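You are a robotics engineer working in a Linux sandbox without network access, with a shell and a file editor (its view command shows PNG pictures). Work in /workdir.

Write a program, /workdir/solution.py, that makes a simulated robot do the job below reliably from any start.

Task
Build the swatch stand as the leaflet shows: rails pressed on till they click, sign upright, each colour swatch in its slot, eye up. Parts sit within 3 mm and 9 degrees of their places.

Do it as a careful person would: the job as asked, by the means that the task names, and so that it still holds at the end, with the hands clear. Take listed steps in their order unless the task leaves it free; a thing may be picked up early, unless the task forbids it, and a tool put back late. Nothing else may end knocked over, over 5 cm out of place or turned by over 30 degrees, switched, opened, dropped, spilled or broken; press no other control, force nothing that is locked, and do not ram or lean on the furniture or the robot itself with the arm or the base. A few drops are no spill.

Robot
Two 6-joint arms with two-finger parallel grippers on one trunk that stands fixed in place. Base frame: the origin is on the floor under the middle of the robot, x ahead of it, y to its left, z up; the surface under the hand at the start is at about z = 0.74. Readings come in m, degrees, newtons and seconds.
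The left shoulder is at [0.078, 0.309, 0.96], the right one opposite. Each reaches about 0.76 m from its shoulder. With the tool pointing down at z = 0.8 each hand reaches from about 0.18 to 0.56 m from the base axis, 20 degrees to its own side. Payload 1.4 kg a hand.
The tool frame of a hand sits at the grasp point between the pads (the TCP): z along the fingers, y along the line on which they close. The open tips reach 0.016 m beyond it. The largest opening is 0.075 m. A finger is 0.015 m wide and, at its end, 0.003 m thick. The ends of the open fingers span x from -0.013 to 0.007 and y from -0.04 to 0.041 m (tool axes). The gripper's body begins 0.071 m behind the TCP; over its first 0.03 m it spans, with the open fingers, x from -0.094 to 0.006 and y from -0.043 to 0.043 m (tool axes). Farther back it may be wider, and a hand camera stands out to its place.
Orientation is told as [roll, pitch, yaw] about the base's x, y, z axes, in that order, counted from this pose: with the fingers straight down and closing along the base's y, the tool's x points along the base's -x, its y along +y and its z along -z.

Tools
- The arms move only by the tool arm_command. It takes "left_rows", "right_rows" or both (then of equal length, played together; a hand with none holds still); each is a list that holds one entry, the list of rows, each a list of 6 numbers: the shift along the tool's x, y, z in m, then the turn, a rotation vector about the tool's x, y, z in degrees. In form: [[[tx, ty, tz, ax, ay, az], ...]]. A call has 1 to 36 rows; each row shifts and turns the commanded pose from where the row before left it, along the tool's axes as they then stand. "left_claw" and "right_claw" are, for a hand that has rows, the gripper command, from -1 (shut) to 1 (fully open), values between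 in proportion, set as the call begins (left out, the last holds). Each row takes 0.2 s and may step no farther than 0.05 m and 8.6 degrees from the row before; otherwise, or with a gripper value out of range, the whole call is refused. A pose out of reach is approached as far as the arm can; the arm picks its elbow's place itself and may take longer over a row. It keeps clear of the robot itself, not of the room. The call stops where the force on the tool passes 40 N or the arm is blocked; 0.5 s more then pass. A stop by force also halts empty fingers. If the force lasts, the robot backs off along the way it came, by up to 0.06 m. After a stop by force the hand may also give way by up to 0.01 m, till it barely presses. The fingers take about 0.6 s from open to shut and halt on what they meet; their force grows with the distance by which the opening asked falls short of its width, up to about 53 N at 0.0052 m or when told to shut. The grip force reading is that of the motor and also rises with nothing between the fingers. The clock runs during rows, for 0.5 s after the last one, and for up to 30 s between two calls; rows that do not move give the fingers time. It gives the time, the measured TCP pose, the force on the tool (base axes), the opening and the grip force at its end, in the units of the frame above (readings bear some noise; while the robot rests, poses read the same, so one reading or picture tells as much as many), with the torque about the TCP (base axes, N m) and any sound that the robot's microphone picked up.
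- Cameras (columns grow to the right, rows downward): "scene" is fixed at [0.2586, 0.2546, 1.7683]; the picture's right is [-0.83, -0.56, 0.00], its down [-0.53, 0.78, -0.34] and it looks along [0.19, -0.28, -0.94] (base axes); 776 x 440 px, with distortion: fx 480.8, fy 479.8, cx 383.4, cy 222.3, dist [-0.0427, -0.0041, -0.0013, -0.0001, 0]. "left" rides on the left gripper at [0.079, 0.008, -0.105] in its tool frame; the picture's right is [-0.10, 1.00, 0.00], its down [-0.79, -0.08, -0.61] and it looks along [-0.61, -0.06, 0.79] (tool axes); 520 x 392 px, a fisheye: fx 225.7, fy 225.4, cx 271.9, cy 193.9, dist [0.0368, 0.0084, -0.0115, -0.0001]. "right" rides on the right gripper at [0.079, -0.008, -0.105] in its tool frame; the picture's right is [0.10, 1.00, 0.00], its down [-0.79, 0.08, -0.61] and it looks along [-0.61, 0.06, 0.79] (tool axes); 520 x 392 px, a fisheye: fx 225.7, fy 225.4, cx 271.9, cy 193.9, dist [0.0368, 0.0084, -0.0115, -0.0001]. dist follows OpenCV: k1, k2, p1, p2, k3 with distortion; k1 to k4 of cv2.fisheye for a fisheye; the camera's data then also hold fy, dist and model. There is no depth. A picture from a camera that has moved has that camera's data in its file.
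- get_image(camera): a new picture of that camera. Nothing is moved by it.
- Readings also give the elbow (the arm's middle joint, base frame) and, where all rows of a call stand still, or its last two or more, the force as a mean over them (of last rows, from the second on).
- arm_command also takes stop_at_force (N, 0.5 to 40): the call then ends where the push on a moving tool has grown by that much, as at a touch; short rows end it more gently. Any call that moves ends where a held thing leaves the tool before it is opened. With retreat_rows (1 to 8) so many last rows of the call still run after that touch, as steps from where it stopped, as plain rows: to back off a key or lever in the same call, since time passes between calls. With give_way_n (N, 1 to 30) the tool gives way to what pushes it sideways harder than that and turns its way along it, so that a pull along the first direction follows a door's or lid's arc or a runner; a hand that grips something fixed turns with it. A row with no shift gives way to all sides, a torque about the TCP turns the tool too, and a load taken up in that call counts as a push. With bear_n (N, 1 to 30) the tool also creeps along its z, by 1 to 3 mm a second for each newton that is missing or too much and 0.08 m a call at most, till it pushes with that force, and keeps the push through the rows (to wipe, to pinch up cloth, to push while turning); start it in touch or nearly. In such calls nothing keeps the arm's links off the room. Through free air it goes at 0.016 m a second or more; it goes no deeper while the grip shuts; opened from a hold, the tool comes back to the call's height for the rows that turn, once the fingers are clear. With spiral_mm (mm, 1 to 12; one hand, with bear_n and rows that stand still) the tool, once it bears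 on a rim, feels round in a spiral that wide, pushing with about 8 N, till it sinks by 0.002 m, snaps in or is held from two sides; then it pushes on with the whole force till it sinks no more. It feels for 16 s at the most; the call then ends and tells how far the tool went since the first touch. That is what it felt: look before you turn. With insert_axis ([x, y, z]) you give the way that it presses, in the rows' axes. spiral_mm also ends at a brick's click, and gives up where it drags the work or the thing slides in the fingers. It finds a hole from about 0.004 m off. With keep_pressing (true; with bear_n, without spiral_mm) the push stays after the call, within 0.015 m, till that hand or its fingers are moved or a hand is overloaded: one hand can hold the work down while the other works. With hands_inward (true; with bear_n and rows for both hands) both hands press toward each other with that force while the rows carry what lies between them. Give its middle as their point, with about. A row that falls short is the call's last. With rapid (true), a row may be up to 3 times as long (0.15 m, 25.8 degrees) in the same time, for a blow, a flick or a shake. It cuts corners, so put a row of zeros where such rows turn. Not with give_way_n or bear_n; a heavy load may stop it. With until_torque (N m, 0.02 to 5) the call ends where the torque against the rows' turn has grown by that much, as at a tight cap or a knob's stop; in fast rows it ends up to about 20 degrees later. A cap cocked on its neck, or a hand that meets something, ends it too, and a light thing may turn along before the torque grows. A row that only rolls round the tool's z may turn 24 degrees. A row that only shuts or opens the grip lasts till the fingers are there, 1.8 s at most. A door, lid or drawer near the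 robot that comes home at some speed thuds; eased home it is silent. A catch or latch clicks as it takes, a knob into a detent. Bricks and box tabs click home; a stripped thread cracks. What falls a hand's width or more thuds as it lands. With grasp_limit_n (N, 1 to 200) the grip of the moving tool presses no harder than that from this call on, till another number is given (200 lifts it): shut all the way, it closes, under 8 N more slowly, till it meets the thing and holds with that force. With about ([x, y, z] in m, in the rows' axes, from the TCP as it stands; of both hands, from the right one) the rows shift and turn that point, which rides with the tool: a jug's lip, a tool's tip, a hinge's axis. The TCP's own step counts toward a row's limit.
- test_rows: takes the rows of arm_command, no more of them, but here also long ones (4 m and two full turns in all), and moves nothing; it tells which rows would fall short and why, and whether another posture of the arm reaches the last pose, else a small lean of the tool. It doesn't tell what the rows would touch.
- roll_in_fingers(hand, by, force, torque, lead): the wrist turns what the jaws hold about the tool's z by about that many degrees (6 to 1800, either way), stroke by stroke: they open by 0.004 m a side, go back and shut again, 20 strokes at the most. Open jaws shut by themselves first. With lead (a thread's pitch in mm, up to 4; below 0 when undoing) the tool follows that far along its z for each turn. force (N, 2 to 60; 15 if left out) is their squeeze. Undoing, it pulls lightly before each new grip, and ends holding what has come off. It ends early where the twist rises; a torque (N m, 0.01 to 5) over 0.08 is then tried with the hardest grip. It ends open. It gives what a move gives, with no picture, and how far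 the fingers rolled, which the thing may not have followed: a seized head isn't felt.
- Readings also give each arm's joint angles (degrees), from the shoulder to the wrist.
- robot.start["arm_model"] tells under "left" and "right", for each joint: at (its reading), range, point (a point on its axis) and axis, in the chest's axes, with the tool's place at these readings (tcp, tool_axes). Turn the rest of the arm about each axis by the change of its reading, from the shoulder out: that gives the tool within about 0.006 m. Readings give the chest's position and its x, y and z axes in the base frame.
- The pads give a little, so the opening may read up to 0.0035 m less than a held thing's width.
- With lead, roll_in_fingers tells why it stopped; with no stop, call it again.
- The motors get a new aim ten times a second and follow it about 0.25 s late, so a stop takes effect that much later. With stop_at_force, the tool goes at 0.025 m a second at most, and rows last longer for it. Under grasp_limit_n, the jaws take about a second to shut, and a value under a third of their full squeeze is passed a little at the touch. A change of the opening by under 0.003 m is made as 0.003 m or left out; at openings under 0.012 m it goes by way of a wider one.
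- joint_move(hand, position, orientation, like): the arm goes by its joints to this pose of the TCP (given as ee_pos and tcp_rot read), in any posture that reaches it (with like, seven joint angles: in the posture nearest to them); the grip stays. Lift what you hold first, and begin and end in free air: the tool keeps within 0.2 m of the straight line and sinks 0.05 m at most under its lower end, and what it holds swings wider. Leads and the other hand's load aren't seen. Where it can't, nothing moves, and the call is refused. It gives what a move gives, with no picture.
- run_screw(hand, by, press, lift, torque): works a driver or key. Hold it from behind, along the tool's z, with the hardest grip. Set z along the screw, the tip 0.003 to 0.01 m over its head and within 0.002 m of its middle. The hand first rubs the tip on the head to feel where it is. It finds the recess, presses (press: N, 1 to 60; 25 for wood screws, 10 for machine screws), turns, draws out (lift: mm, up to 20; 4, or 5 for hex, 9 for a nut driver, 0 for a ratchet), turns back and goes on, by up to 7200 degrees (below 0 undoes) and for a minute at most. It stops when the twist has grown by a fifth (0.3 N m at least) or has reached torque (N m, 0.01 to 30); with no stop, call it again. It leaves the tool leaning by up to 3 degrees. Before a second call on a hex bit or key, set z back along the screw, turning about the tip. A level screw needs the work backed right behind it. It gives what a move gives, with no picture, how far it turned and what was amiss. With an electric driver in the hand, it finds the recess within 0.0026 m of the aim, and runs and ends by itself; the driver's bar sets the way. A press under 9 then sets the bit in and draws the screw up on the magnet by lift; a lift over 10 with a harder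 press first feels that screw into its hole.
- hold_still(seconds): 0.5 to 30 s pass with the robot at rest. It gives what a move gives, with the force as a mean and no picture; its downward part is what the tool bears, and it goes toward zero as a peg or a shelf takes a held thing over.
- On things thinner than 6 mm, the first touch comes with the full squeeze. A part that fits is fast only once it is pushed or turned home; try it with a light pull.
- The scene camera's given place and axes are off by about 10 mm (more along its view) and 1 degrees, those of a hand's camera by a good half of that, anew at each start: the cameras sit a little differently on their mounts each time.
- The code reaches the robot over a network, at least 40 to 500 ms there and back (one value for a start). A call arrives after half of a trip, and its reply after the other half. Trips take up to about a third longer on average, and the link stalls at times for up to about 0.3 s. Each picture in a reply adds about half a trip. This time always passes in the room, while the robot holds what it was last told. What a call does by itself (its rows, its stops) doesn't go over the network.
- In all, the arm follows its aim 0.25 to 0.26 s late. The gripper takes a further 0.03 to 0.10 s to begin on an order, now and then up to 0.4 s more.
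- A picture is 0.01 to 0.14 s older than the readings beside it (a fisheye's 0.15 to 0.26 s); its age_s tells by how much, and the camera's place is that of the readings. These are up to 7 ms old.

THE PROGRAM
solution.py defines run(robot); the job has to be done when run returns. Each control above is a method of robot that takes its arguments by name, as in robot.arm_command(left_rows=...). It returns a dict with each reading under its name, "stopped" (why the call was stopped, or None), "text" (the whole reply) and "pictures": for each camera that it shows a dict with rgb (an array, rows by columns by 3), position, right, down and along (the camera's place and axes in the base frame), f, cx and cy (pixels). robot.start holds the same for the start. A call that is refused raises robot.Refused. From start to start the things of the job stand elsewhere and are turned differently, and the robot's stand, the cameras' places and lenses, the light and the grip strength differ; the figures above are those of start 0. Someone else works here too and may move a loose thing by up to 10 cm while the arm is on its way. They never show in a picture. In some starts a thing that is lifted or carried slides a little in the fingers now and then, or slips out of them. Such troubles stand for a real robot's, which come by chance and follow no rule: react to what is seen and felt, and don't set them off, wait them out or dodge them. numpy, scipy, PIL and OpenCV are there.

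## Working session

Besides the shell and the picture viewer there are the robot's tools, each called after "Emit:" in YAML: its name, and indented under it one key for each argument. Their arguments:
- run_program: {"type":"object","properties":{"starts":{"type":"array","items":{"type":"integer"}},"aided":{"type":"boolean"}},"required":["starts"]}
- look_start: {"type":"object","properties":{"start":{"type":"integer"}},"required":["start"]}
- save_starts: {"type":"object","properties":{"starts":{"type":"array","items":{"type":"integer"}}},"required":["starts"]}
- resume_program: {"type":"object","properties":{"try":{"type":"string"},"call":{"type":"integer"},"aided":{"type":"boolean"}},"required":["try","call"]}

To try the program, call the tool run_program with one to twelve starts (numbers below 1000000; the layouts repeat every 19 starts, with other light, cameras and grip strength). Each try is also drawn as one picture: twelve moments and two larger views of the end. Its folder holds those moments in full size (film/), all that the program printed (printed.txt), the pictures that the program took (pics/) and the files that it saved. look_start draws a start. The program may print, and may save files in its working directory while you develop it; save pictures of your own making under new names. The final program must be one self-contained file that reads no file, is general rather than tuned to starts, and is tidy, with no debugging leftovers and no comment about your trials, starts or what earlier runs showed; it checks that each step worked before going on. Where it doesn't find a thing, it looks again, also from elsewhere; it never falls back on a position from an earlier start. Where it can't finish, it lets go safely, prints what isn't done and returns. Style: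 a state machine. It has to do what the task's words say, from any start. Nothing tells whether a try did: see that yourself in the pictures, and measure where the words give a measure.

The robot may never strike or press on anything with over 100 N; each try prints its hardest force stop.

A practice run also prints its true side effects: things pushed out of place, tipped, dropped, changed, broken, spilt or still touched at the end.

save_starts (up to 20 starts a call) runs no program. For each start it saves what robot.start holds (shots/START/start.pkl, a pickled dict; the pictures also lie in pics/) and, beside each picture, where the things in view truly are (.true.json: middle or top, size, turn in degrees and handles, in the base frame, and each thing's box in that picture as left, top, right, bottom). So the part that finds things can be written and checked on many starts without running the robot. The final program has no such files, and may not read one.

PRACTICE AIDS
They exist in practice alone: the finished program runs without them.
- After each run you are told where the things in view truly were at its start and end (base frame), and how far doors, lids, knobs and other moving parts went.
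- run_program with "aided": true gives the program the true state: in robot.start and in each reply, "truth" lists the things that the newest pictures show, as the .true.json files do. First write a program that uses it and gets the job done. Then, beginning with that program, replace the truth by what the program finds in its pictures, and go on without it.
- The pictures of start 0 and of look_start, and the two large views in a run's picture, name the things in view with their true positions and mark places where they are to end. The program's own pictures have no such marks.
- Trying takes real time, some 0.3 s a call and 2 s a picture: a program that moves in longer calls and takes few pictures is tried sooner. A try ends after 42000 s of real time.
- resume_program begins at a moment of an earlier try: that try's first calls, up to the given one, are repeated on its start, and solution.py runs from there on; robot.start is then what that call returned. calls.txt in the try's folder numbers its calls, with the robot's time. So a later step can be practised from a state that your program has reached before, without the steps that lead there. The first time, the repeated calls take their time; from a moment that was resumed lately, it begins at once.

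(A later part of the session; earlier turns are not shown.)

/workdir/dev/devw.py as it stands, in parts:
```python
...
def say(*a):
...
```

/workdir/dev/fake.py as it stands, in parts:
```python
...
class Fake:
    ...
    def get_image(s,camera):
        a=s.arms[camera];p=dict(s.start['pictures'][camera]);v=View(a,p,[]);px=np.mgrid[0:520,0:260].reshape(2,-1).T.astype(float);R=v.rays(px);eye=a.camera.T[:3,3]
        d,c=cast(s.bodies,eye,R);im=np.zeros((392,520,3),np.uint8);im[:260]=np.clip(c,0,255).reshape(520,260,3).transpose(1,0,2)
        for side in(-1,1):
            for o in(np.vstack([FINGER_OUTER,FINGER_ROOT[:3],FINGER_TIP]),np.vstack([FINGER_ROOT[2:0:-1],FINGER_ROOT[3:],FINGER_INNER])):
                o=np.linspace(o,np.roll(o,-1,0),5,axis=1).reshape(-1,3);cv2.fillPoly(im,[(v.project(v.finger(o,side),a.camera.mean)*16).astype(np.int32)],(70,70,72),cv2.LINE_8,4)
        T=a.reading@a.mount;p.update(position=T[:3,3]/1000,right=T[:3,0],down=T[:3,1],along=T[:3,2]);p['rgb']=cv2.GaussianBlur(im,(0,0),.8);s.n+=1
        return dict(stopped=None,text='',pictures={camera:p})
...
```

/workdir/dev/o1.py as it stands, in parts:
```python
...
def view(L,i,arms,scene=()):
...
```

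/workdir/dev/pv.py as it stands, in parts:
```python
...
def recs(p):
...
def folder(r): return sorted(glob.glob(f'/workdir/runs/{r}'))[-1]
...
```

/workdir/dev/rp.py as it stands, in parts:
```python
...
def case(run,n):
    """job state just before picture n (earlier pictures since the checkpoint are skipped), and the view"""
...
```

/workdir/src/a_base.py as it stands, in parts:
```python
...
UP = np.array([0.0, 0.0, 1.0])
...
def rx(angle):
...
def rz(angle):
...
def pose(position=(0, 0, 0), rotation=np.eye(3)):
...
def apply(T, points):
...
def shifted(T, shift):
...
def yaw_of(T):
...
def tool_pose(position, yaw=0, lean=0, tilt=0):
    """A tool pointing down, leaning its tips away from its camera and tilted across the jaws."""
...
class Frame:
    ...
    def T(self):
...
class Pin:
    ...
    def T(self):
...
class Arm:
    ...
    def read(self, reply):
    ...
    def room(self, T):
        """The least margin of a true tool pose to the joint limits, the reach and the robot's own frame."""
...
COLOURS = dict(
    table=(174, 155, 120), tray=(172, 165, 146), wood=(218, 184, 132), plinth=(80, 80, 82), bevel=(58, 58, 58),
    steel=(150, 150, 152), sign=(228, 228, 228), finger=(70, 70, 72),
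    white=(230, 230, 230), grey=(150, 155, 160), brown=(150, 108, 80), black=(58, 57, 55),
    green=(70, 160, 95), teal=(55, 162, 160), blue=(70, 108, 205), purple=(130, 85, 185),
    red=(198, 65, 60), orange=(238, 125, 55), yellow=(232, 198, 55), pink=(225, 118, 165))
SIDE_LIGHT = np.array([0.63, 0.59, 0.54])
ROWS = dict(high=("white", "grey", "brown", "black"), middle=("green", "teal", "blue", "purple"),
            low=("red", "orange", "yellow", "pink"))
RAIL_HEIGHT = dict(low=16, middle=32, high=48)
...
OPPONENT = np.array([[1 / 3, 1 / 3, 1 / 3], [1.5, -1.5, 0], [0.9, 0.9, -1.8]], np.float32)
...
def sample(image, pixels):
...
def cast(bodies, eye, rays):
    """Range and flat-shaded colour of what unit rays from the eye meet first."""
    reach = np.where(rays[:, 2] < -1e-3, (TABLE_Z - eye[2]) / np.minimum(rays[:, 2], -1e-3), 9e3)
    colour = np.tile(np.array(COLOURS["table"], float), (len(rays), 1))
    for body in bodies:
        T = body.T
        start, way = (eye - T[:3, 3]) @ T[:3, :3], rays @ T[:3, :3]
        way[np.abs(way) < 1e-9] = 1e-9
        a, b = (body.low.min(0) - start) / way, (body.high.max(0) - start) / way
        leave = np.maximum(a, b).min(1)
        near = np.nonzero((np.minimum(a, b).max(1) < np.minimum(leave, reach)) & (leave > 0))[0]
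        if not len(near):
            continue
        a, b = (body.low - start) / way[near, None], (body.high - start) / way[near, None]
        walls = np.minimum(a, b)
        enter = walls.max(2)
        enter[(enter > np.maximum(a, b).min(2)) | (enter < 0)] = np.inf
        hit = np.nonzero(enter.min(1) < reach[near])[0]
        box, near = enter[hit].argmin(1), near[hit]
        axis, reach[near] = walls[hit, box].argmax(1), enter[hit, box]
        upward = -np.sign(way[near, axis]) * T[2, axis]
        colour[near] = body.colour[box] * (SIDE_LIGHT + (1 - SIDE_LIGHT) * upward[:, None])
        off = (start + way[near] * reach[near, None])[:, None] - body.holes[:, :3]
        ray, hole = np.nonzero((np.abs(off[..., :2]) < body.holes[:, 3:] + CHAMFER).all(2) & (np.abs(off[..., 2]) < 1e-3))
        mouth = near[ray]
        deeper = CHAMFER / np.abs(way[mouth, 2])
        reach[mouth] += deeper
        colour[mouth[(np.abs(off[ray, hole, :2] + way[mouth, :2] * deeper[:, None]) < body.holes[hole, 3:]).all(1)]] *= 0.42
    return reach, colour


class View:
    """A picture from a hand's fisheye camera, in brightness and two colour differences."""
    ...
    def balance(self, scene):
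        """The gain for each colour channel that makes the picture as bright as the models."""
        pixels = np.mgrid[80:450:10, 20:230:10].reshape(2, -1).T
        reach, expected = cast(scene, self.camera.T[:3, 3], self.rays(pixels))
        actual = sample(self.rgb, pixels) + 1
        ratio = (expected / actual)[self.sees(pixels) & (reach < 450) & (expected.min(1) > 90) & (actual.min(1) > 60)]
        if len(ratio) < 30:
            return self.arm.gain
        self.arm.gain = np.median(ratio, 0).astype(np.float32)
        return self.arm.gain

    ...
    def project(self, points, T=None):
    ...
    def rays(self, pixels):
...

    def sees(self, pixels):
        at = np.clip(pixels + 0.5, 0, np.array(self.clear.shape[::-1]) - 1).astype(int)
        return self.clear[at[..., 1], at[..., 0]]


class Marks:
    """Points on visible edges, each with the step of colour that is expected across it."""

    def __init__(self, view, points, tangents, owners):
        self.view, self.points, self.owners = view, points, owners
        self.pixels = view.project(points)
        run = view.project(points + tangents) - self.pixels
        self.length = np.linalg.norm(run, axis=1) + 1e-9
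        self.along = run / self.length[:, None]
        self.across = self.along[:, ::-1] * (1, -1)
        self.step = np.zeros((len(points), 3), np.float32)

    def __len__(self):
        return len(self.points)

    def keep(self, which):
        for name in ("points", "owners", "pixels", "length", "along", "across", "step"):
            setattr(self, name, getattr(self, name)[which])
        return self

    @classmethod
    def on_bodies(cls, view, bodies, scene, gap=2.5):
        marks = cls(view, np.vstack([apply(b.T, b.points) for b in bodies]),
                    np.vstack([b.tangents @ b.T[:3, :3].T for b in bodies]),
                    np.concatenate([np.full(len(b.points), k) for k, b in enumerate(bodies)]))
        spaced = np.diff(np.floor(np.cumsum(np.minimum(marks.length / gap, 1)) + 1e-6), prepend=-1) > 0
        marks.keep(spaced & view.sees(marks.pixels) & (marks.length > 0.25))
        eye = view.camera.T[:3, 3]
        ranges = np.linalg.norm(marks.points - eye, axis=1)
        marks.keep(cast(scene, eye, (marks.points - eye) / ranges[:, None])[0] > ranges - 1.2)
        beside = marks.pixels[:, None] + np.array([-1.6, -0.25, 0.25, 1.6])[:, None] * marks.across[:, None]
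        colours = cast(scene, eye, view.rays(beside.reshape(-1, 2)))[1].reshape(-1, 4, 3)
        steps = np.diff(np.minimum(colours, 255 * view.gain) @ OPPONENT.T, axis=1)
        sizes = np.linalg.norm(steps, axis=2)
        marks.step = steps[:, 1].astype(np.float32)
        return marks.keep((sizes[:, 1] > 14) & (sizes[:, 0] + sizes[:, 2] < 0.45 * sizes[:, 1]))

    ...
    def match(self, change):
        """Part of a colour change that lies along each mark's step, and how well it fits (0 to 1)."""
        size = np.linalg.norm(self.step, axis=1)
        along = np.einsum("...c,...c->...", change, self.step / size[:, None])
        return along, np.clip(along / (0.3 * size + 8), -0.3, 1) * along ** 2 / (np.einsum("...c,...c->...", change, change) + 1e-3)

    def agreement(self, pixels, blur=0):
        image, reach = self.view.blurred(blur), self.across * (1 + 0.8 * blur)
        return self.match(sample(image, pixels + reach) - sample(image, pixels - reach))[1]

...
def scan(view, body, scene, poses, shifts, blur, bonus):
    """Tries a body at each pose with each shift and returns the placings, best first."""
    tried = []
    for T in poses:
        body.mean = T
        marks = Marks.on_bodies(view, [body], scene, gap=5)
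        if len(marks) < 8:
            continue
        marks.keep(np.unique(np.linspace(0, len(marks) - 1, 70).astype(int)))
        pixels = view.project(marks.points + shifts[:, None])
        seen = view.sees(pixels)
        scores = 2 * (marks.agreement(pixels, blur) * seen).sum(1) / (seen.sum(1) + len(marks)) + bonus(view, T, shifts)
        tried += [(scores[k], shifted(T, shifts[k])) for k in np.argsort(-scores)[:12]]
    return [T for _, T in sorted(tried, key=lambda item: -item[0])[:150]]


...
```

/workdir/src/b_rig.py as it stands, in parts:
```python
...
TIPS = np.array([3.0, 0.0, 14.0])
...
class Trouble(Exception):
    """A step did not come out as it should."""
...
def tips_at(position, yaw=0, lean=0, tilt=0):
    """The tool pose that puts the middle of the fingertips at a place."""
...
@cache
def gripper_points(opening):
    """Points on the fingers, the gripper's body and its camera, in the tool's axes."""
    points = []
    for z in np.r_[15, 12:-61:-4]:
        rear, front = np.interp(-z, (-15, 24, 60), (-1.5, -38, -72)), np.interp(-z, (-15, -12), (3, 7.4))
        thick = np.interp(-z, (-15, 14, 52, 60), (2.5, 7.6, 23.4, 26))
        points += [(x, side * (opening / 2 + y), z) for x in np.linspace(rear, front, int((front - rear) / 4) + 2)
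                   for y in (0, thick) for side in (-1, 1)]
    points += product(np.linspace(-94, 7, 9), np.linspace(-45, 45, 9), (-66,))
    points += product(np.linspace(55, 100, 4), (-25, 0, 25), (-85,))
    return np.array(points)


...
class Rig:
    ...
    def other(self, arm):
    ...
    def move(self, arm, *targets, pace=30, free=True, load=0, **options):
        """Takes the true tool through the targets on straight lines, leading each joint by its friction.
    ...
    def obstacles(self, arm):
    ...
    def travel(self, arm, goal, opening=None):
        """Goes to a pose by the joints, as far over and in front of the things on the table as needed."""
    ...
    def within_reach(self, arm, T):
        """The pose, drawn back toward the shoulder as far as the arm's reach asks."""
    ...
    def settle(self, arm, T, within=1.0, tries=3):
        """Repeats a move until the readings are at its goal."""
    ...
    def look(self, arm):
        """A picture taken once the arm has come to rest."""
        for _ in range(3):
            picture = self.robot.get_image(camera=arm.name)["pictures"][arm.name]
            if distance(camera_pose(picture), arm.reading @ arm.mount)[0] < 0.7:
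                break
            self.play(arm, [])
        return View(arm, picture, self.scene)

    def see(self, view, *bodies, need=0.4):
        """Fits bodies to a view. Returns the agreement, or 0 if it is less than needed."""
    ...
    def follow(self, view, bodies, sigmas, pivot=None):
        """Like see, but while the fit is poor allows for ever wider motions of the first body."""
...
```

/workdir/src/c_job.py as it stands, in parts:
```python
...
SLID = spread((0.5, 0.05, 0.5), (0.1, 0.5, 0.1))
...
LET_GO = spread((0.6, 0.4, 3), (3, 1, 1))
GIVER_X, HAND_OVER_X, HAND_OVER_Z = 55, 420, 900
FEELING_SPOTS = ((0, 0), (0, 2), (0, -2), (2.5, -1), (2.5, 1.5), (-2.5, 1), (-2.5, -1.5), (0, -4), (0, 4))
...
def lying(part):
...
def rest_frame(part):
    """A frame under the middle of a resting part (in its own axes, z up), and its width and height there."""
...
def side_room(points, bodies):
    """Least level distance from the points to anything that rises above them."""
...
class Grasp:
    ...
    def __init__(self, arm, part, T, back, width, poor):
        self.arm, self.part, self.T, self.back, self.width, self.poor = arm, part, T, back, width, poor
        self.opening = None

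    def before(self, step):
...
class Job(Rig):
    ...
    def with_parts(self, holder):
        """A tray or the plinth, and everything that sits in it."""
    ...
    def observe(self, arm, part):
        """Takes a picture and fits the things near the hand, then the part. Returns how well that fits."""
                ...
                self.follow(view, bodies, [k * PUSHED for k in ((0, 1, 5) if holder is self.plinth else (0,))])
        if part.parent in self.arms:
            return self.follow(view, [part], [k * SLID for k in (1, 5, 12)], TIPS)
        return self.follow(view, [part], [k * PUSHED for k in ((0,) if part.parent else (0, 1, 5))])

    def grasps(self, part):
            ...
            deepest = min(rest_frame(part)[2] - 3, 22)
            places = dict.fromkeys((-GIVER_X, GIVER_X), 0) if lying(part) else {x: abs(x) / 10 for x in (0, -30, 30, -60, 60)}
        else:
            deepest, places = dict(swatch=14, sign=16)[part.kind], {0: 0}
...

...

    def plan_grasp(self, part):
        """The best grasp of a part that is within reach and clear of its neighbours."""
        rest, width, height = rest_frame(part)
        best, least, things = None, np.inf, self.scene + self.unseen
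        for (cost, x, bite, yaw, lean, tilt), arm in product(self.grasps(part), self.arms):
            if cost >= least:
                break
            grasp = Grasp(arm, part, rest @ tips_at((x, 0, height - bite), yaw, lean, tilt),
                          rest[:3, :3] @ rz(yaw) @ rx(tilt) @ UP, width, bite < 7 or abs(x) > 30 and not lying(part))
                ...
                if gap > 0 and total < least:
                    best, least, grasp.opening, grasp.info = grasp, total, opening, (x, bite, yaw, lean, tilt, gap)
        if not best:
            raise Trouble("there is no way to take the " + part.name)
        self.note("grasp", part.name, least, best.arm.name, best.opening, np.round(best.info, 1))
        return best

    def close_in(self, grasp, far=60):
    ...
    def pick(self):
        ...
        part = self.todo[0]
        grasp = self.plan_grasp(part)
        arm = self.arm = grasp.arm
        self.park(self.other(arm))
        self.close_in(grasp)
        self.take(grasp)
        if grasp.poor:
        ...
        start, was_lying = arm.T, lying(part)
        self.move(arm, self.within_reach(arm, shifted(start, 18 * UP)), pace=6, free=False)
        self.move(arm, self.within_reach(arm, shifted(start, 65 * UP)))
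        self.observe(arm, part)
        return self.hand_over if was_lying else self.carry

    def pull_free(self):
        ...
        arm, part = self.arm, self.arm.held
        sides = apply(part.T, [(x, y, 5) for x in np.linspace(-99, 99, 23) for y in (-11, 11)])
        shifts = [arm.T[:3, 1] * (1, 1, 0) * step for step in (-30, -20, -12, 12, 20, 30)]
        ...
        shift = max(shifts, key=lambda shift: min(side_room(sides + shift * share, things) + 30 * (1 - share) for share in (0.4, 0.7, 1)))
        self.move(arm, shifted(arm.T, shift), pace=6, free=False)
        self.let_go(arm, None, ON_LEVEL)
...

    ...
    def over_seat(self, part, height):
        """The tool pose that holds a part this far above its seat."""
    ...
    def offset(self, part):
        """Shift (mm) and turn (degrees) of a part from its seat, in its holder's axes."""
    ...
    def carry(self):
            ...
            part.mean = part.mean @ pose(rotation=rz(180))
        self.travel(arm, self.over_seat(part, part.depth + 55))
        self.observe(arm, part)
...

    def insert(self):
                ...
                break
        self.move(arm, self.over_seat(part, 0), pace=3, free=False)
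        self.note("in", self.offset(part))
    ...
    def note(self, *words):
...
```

```bash
cd /workdir; python3 - <<'E'
s=open('src/a_base.py').read()
# lighting alternatives
s=s.replace('''    """Range and flat-shaded colour of what unit rays from the eye meet first."""''','''    """Range, colour and steepness (0 for a top face, 1 for a side) of what unit rays from the eye meet first."""''')
s=s.replace('''    colour = np.tile(np.array(COLOURS["table"], float), (len(rays), 1))
''','''    colour, steep = np.tile(np.array(COLOURS["table"], float), (len(rays), 1)), np.zeros(len(rays))
''')
s=s.replace('''        upward = -np.sign(way[near, axis]) * T[2, axis]
        colour[near] = body.colour[box] * (SIDE_LIGHT + (1 - SIDE_LIGHT) * upward[:, None])
''','''        colour[near], steep[near] = body.colour[box], np.minimum(1 + np.sign(way[near, axis]) * T[2, axis], 1.2)
''')
s=s.replace('''    return reach, colour

''','''    return reach, colour, steep


def shaded(colour, steep, side_light=SIDE_LIGHT):
    return colour * (1 + (side_light - 1) * steep[:, None])

''')
s=s.replace("SIDE_LIGHT = np.array([0.63, 0.59, 0.54])\n","SIDE_LIGHT = np.array([0.63, 0.59, 0.54])\nSIDE_LIGHTS = np.array([SIDE_LIGHT, (0.38, 0.35, 0.31), (0.95, 0.93, 0.9)])\n")
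s=s.replace('''        reach, expected = cast(scene, self.camera.T[:3, 3], self.rays(pixels))
        actual = sample(self.rgb, pixels) + 1
''','''        reach, *surface = cast(scene, self.camera.T[:3, 3], self.rays(pixels))
        expected, actual = shaded(*surface), sample(self.rgb, pixels) + 1
''')
s=s.replace('''    """Points on visible edges, each with the step of colour that is expected across it."""''','''    """Points on visible edges, each with the steps of colour that are expected across it in different light."""''')
s=s.replace("self.step = np.zeros((len(points), 3), np.float32)","self.step = np.zeros((len(points), 1, 3), np.float32)")
s=s.replace("def on_bodies(cls, view, bodies, scene, gap=2.5):","def on_bodies(cls, view, bodies, scene, gap=2.5, lights=SIDE_LIGHTS):")
a=s.index("        colours = cast(scene, eye, view.rays(beside");b=s.index("    @classmethod\n    def on_fingers")
s=s[:a]+'''        _, *surface = cast(scene, eye, view.rays(beside.reshape(-1, 2)))
        colours = np.stack([shaded(*surface, light) for light in lights], 1).reshape(-1, 4, len(lights), 3)
        steps = np.diff(np.minimum(colours, 255 * view.gain) @ OPPONENT.T, axis=1)
        sizes = np.linalg.norm(steps[:, :, 0], axis=2)
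        marks.step = steps[:, 1].astype(np.float32)
        return marks.keep((sizes[:, 1] > 14) & (sizes[:, 0] + sizes[:, 2] < 0.45 * sizes[:, 1]))

'''+s[b:]
a=s.index("        size = np.linalg.norm(self.step, axis=1)");b=s.index("    def agreement(")
s=s[:a]+'''        sizes = np.linalg.norm(self.step, axis=2, keepdims=True) + 1e-6
        along = np.max([np.einsum("...c,...c->...", change, way) for way in (self.step / np.maximum(sizes, 14)).swapaxes(0, 1)], 0)
        strength = np.clip(along / (0.3 * sizes[:, 0, 0] + 8), -0.3, 1)
        return along, strength * along ** 2 / (np.einsum("...c,...c->...", change, change) + 1e-3)

'''+s[b:]
s=s.replace("marks = Marks.on_bodies(view, [body], scene, gap=5)","marks = Marks.on_bodies(view, [body], scene, gap=5, lights=[SIDE_LIGHT])")
s=s.replace('''    def sees(self, pixels):''','''    def hide(self, points):
        """Leaves out the part of the picture that something convex covers."""
        hull = cv2.convexHull(self.project(points).round().astype(np.int32))
        cover = cv2.fillConvexPoly(np.zeros(self.clear.shape, np.uint8), hull, 1)
        self.clear &= ~cv2.dilate(cover, np.ones((5, 5), np.uint8)).astype(bool)

    def sees(self, pixels):''')
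open('src/a_base.py','w').write(s)

s=open('src/b_rig.py').read()
s=s.replace("arm.reading @ arm.mount)[0] < 0.7:","arm.reading @ arm.mount)[0] < 2.5:")
s=s.replace('''        return View(arm, picture, self.scene)
''','''        view, other = View(arm, picture, self.scene), self.other(arm)
        if np.linalg.norm((other.T - arm.T)[:3, 3]) < 300:
            points = gripper_points(round(other.opening))
            _, y, z = points.T
            for piece in (z < -55, (z > -61) & (y <= 0), (z > -61) & (y >= 0)):
                view.hide(apply(other.T, points[piece]))
        return view
''')
s=s.replace('''@cache
def gripper_points''','''def watching(target, side):
    """The tool pose whose camera sees a place from one side, out of the other hand's way."""
    return tool_pose(target + (-80, 205 * side, 85), -25 * side, 25) @ pose((-79, 0, 105))


@cache
def gripper_points''')
open('src/b_rig.py','w').write(s)

s=open('src/c_job.py').read()
s=s.replace('''        if part.parent in self.arms:
            return self.follow(view, [part], [k * SLID for k in (1, 5, 12)], TIPS)
''','''        if part.parent in self.arms:
            edge_on = part.parent is arm and part.kind != "rail"
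            return self.follow(view, [part], [k * SLID for k in ((0,) if edge_on else (1, 5, 12))], TIPS)
''')
s=s.replace('''            places = dict.fromkeys((-GIVER_X, GIVER_X), 0) if lying(part) else {x: abs(x) / 10 for x in (0, -30, 30, -60, 60)}
''','''            spots = (55, 70, 85) if lying(part) else (0, 30, 60)
            places = {side * x: (x - spots[0]) / 10 for x in spots for side in (-1, 1)}
''')
s=s.replace("GIVER_X, HAND_OVER_X, HAND_OVER_Z = 55, 420, 900","HAND_OVER_X, HAND_OVER_Z = 420, 900")
s=s.replace('''    def plan_grasp(self, part):
        """The best grasp of a part that is within reach and clear of its neighbours."""
        rest, width, height = rest_frame(part)
        best, least, things = None, np.inf, self.scene + self.unseen
''','''    def plan_grasp(self, part, least=np.inf):
        """The cheapest grasp of a part that is within reach and clear of its neighbours, if there is one."""
        rest, width, height = rest_frame(part)
        best, things = None, self.scene + self.unseen
''')
s=s.replace("tips_at((x, 0, height - bite), yaw, lean, tilt),","tips_at((x, 0, height - bite - width / 2 * abs(rx(tilt)[2, 1])), yaw, lean, tilt),")
s=s.replace('''                    best, least, grasp.opening, grasp.info = grasp, total, opening, (x, bite, yaw, lean, tilt, gap)
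        if not best:
            raise Trouble("there is no way to take the " + part.name)
        self.note("grasp", part.name, least, best.arm.name, best.opening, np.round(best.info, 1))
        return best
''','''                    best, least, grasp.opening, grasp.cost, grasp.info = grasp, total, opening, total, (x, bite, yaw, lean, tilt, gap)
        return best
''')
s=s.replace("        self.opening = None\n","        self.opening = self.cost = None\n")
s=s.replace('''        grasp = self.plan_grasp(part)
''','''        grasp = self.plan_grasp(part)
        if not grasp:
            raise Trouble("there is no way to take the " + part.name)
        self.note("grasp", part.name, grasp.cost, grasp.arm.name, grasp.opening, np.round(grasp.info, 1))
''')
s=s.replace('''        self.move(arm, self.within_reach(arm, shifted(start, 18 * UP)), pace=6, free=False)
        self.move(arm, self.within_reach(arm, shifted(start, 65 * UP)))
        self.observe(arm, part)
''','''        self.move(arm, self.within_reach(arm, shifted(start, 18 * UP)), pace=6, free=False, rest=0)
        self.move(arm, self.within_reach(arm, shifted(start, 65 * UP)), rest=1)
''')
a=s.index("        sides = apply(part.T");b=s.index("        self.move(arm, shifted(arm.T, shift), pace=6")
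s=s[:a]+'''        held, start, things = part.mean, part.T, self.obstacles(arm)
        foot = apply(start @ rest_frame(part)[0], [(x, y * rest_frame(part)[1], 5) for x in np.linspace(-99, 99, 23) for y in (-0.5, 0.5)])
        least, shift, part.parent = np.inf, None, None
        for along, across in sorted(product((0, -20, 20), (0, -10, 10, -20, 20, -30, 30))[1:] if 0 else list(product((0, -20, 20), (0, -10, 10, -20, 20, -30, 30)))[1:], key=np.linalg.norm):
            step = rz(yaw_of(start)) @ (along, across, 0)
            if arm.room(shifted(arm.T, step)) > 2 and min(side_room(foot + step * share, things) for share in (0.5, 1)) > 2:
                part.mean = shifted(start, step)
                grasp = self.plan_grasp(part, least - 1)
                if grasp:
                    least, shift = grasp.cost, step
        part.parent, part.mean = arm, held
        self.note("pull", shift, least)
        if shift is None:
            shift = np.zeros(3)
'''.replace("product((0, -20, 20), (0, -10, 10, -20, 20, -30, 30))[1:] if 0 else ","")+s[b:]
a=s.index("        self.travel(arm, self.over_seat(part, part.depth + 55))");b=s.index("        self.move(arm, self.over_seat(part, 0), pace=3")
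s=s[:a]+'''        watcher = self.other(arm)
        self.travel(arm, self.over_seat(part, part.depth + 55))
        self.travel(watcher, watching(apply(part.T, (0, 0, 20)), watcher.side), 0)
        self.observe(watcher, part)
        self.observe(arm, part)
        self.move(arm, self.over_seat(part, part.depth + 15))
        self.observe(watcher, part)
        self.observe(arm, part)
        return self.insert

    def insert(self):
        arm, part = self.arm, self.arm.held
        self.clicks = 0
        self.move(arm, self.over_seat(part, part.depth + 4))
        self.observe(arm, part)
        self.note("off", self.offset(part))
        self.settle(arm, self.over_seat(part, part.depth + 4), 1.2, 2)
'''+s[b:]
open('src/c_job.py','w').write(s)
s=open('dev/fake.py').read()
s=s.replace("d,c=cast(s.bodies,eye,R);","d,*c=cast(s.bodies,eye,R);c=shaded(*c);")
open('dev/fake.py','w').write(s)
E
cat > dev/g8.py <<'E'
from rp import *
import re,time
for run in['018_start0','018_start3','018_start17']:
  out=[]
  for m in list(re.finditer(r'see (\d+) (white swatch) ([-\d.]+)',open(folder(run)+'/say.txt').read()))[:3]+([[0,318,0,.34]] if run=='018_start0' else []):
    n=int(m[1]);C={k:nm for k,nm,_,_ in recs(folder(run)+'/calls.pk')}
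    while C[n]!='get_image':n-=1
    s,arm,v=case(run,n);b=s.todo[0]
    for h in(*s.trays.values(),s.plinth):
        if np.linalg.norm((h.T-arm.T)[:2,3])<200: t=time.time();q=s.see(v,*[x for x in s.with_parts(h) if x is not b]);t=time.time()-t
    out.append((n,round(q,2),round(t,2),m[3],round(float(s.see(v,b,need=0.01)),2)))
  print(run,out)
E
cd dev; OMP_NUM_THREADS=1 python3 g8.py; cd ..; for l in 4 3; do (OMP_NUM_THREADS=1 python3 dev/fake.py $l &) ; done; sleep 200; python3 dev/sm.py fake_start[34] | head -20;  grep 'grasp.*rail\|pull' runs/fake_start[34]/say.txt
```

```text
018_start0 [(270, np.float32(0.82), 0.19, '0.37', 0.73), (277, np.float32(0.82), 0.18, '0.18', 0.62), (285, np.float32(0.82), 0.17, '0.28', 0.56), (317, np.float32(0.89), 0.15, 0.34, 0.56)]
018_start3 [(263, np.float32(0.88), 0.18, '0.55', 0.84), (265, np.float32(0.85), 0.18, '0.24', 0.68), (267, np.float32(0.81), 0.19, '-0.01', 0.57)]
018_start17 [(277, np.float32(0.79), 0.19, '0.32', 0.76), (284, np.float32(0.79), 0.17, '0.43', 0.79), (292, np.float32(0.8), 0.18, '0.3', 0.79)]
calls 510
calls 490
** fake_start3

 56 lowR l
 67 lowR l. in 1. 0.4 -0.5 <snap> |0.81 0. -1.5 -1. 0.9 -0.1 0.1
 94 middR r. in 0.8 -0.5 -0. <snap> |0.84 0. 1.2 0.6 -0.2 -0.1 0.2
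 120 highR l. in 1. -0.2 -0.6 <snap> |0.81 0. -1.1 -0.7 0.9 -0. 0.1
 148 whit r. in 1.8 -1.1 -0.7 |0.9 -0.6 -0.3 0.5 1.2 -0. -0.
 175 grey l. in 1.5 0.4 -0.3 |0.88 1.6 0.7 -0.1 0.7 0.1 -0.4
 200 brow r. in 1.1 -0.4 -0.5 |0.89 -0.2 -0.2 -1.1 0.6 0. 0.2
 227 blac r. in -0.7 0.1 -0.1 |0.88 0.2 0.2 -0.2 -0.3 -0.5 -0.6
 254 gree r. in 1. -0.7 -0.1 |0.92 -0.2 -0.3 0.5 0.4 0.7 0.8
 281 teal l. in -0.6 -1.3 -0.4 |0.92 -1. -0.5 -1. 1.1 0.3 0.4
 308 blue l. in 0.1 -0.5 -0.3 |0.92 -0.3 -0.2 -0.9 1.3 0.2 0.5
 333 purp l. in 0.3 0.9 -0.1 |0.91 1.3 0.5 -0.9 -0.1 0.5 -0.1
 358 red r. in 0.6 0.1 -0.2 |0.92 0.1 0. 0.8 0.2 0.2 -0.2
 384 oran l. in -0. -0.8 -0.3 |0.92 -0.1 -0.2 -0.2 1.3 0.1 0.7
 411 yell l. in 0.2 -0.4 -0. |0.93 -0.6 -0.2 -0.7 -0.2 0.1 -0.4
 436 pink r. in 0.5 -0.4 0. |0.92 0.4 0.3 -2. -0.4 -0.3 -0.4
 462 sign r. in 1.1 -0.3 -0.5 |0.97 0. -0.1 0.2 0.4 0.1 0.1
end 490 t 488.0 cpu 171.95 plinth [372.   -0.8 740. ] 179.77
runs/fake_start3/say.txt:  # grasp low rail 51.49 left 46 [  0.   3. 180.  20.   3.   1.]
runs/fake_start3/say.txt:== 63 pull_free t 62.0 cpu 69.21
runs/fake_start3/say.txt:  # pull [20.  0.  0.] 2.7
runs/fake_start3/say.txt:  # grasp low rail 2.42 left 32 [  0.   13.  180.   20.    0.    1.9]
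runs/fake_start3/say.txt:  # grasp middle rail 0.06 right 38 [  0.  22. 180.  20.   0.   8.]
runs/fake_start3/say.txt:  # grasp high rail 5.47 left 46 [  0.   22.  180.   20.   -6.    9.6]
runs/fake_start4/say.txt:  # grasp low rail 15.81 left 32 [  0.    9.  180.   20.   -9.    1.6]
runs/fake_start4/say.txt:  # grasp middle rail 8.43 right 42 [55.  15.8  0.   5.   3.   3.4]
runs/fake_start4/say.txt:  # grasp high rail 13.62 left 46 [  0.   22.  180.   20.  -21.    3.4]
```

```bash
cd /workdir; ls; ls dev src runs | head -120; wc -l src/*.py; cat solution.py; cat dev/devw.py
```

```text
dev
k0.py
mont.py
pics
runs
shots
solution.py
src
start0
v
dev:
__pycache__
b1.py
b2.py
b3.py
cal0.py
cal15.pkl
devw.py
fake.py
fing.pkl
g1.py
g2.py
g3.py
g4.py
g5.py
g6.py
g7.py
g8.py
h0.py
k1.py
k2.py
kin.py
lm.py
marks.pk
o1.py
o2.py
o3.py
pv.py
q1.py
q2.py
q3.py
rp.py
say.txt
sm.py
t1.py
t2.py
t3.py
t4.py
t5.py
t6.py
t7.py
t8.py
t9.py
vis0.py
vis1.py
z.py

runs:
002_start1
003_start0
004_start0
004_start15
005_start1
005_start12
005_start17
005_start3
005_start4
005_start8
006_start0
006_start12
006_start4
006_start7
007_start12
007_start4
007_start7
008_start12
008_start4
008_start7
009_start0
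009_start1
009_start11
009_start17
009_start3
009_start4
009_start8
009_start9
010_start0
011_start0
012_start0
013_start0
014_start0
014_start17
014_start3
014_start4
015_start3
016_start3
017_start3
018_start0
018_start17
018_start3
018_start4
fake_start0
fake_start3
fake_start4
fake_start7

src:
__pycache__
a_base.py
b_rig.py
c_job.py
  783 src/a_base.py
  220 src/b_rig.py
  463 src/c_job.py
 1466 total
import sys;sys.path.insert(0,'/workdir/dev')
from devw import run
"""development wrapper: logs calls, fits and checkpoints"""
import sys,os,time,pickle,json,traceback,glob
os.environ['OMP_NUM_THREADS']=os.environ['OPENBLAS_NUM_THREADS']='1'
sys.path[:0]=['/workdir/src','/workdir/dev']
import a_base,b_rig,c_job
from c_job import *
cv2.setNumThreads(1)
np.set_printoptions(precision=1,suppress=True,linewidth=220)
N=[0];LAST=[None];JOB=[None];IM={}
def say(*a):
    with open('say.txt','a') as f: print(*[round(float(x),2) if isinstance(x,(float,np.floating)) else x for x in a],file=f)
class Proxy:
    def __init__(s,robot): s.robot=robot;s.start=robot.start;s.Refused=robot.Refused
    def __getattr__(s,name):
        def f(**kw):
            r=getattr(s.robot,name)(**kw);N[0]+=1;LAST[0]=r
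            rec={k:v for k,v in r.items() if k!='pictures'}
            if 'pictures' in r and r['pictures']:
                rec['pictures']={c:{**p,'rgb':cv2.imencode('.jpg',p['rgb'],[1,97,cv2.IMWRITE_JPEG_SAMPLING_FACTOR,cv2.IMWRITE_JPEG_SAMPLING_FACTOR_444])[1]} for c,p in r['pictures'].items()}
            with open('calls.pk','ab') as g: pickle.dump((N[0],name,kw,rec),g)
            return r
        return f
def overlay(view,marks,tag,q):
    n=getattr(view,'n',N[0])
    with open('marks.pk','ab') as g: pickle.dump((n,tag,q,marks.pixels.astype(np.float32),marks.agreement(marks.pixels).astype(np.float16) if len(marks) else []),g)
_fit=a_base.fit;_hunt=a_base.hunt;depth=[0]
def fit(view,frames,mk,need,**k):
    rel=[inv(view.arm.T)@f.T for f in frames];R=view.arm.T[:3,:3]
    q=_fit(view,frames,mk,need,**k)
    if not depth[0]:
        for f,A in list(zip(frames,rel))[:1]:
            d=difference(A,inv(view.arm.T)@f.T);m=mk();say('   see',getattr(view,'n',N[0]),f.name+'+'*(len(frames)>1),q,'OK' if q>=need else 'FAIL',len(m),'d',R@d[:3],np.degrees(R@d[3:]))
        overlay(view,m,frames[0].name,q)
    return q
def hunt(views,body,scene,*a,**k):
    depth[0]+=1
    try: q=_hunt(views,body,scene,*a,**k)
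    finally: depth[0]-=1
    if q: say('   hunt',N[0],body.name,q,body.T[:3,3],yaw_of(body.T),'up',body.T[:3,2])
    if q and len(views)==1: overlay(views[0],Marks.on_bodies(views[0],[body],list({*scene,body})),body.name,q)
    return q
for m in(a_base,b_rig,c_job): m.fit=fit;m.hunt=hunt
class Dev(Job):
    def note(s,*a): say('  #',*a)
    def look(s,arm):
        v=super().look(arm);v.n=N[0];s.truth=LAST[0].get('truth');return v
    def play(s,arm,commands,opening=None,rest=3,**o):
        s.q0=arm.joints;ok=super().play(arm,commands,opening,rest,**o);r=s.reply
        ex=[l for l in r['text'].split('\n') if l.strip() and not any(l.startswith(k) for k in('time_s','left_','right_','chest','left joints','right joints'))]
        if not getattr(s,'inmove',0) or ex or not ok: say('  ',N[0],arm.name[0],'play',o or '',arm.T[:3,3],'F',r[arm.name+'_force'],'op',arm.opening,r['stopped'] or '',ex or '')
        return ok
    def move(s,arm,*T,**o):
        s.inmove=1;dr,fr=arm.droop.copy(),arm.friction.copy()
        for t in T:
            if arm.room(t)<0: say('   !! unreachable',t[:3,3],arm.inverse(t))
        ok=super().move(arm,*T,**o);s.inmove=0;d=difference(T[-1],arm.T)
        with open('moves.pk','ab') as g: pickle.dump(dict(n=N[0],h=arm.name,q0=s.q0,q=arm.joints,goal=arm.aim(T[-1]),cmd=arm.inverse(arm.command)[0],head=arm.heading,droop=dr,fr=fr,ok=ok,o=o,held=bool(arm.held),mean=arm.mean),g)
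        say('  ',N[0],arm.name[0],'to',T[-1][:3,3],'err',d[:3],np.degrees(d[3:]),'F',np.round(s.reply[arm.name+'_force']),'op',arm.opening)
        return ok
    def step(s,state):
        rb=s.robot;s.robot=None;rp=s.reply;s.reply={k:v for k,v in rp.items() if k!='pictures'}
        vw=s.views;s.views={}
        c=s.__class__;s.__class__=Dev;pickle.dump((s,state.__name__),open(f'ck_{N[0]:04d}_{state.__name__}.pk','wb'));s.robot=rb;s.__class__=c;s.views=vw
        say('==',N[0],state.__name__,'t',s.reply['time_s'],'cpu',time.process_time())
        return super().step(state)
def resume(robot):
    """the checkpoint whose clock matches robot.start, if any"""
    if not os.path.exists('/workdir/dev/resume.txt'): return None
    for f in open('/workdir/dev/resume.txt').read().split():
        for g in glob.glob('/workdir/runs/'+f):
            s,name=pickle.load(open(g,'rb'))
            if robot.start.get('time_s',1)>0:
                N[0]=int(os.path.basename(g).split('_')[1]);return s,name
def run(robot,cls=Dev,first=None):
    p=Proxy(robot);got=resume(robot)
    if got: s,name=got;s.__class__=cls;s.robot=p;state=getattr(s,first or name)
    else: s=cls(p);state=None
    try: s.run(state)
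    except Exception: say(traceback.format_exc());print(traceback.format_exc()[-150:])
    for a in s.arms: say(a.name,'off',np.degrees(a.mean[:6]),'sag',np.degrees(a.mean[6:12]),'fr',a.friction,'mount',a.camera.mean[:3,3])
    say('end',N[0],'t',s.reply['time_s'],'cpu',time.process_time(),'plinth',s.plinth.T[:3,3],yaw_of(s.plinth.T))
```

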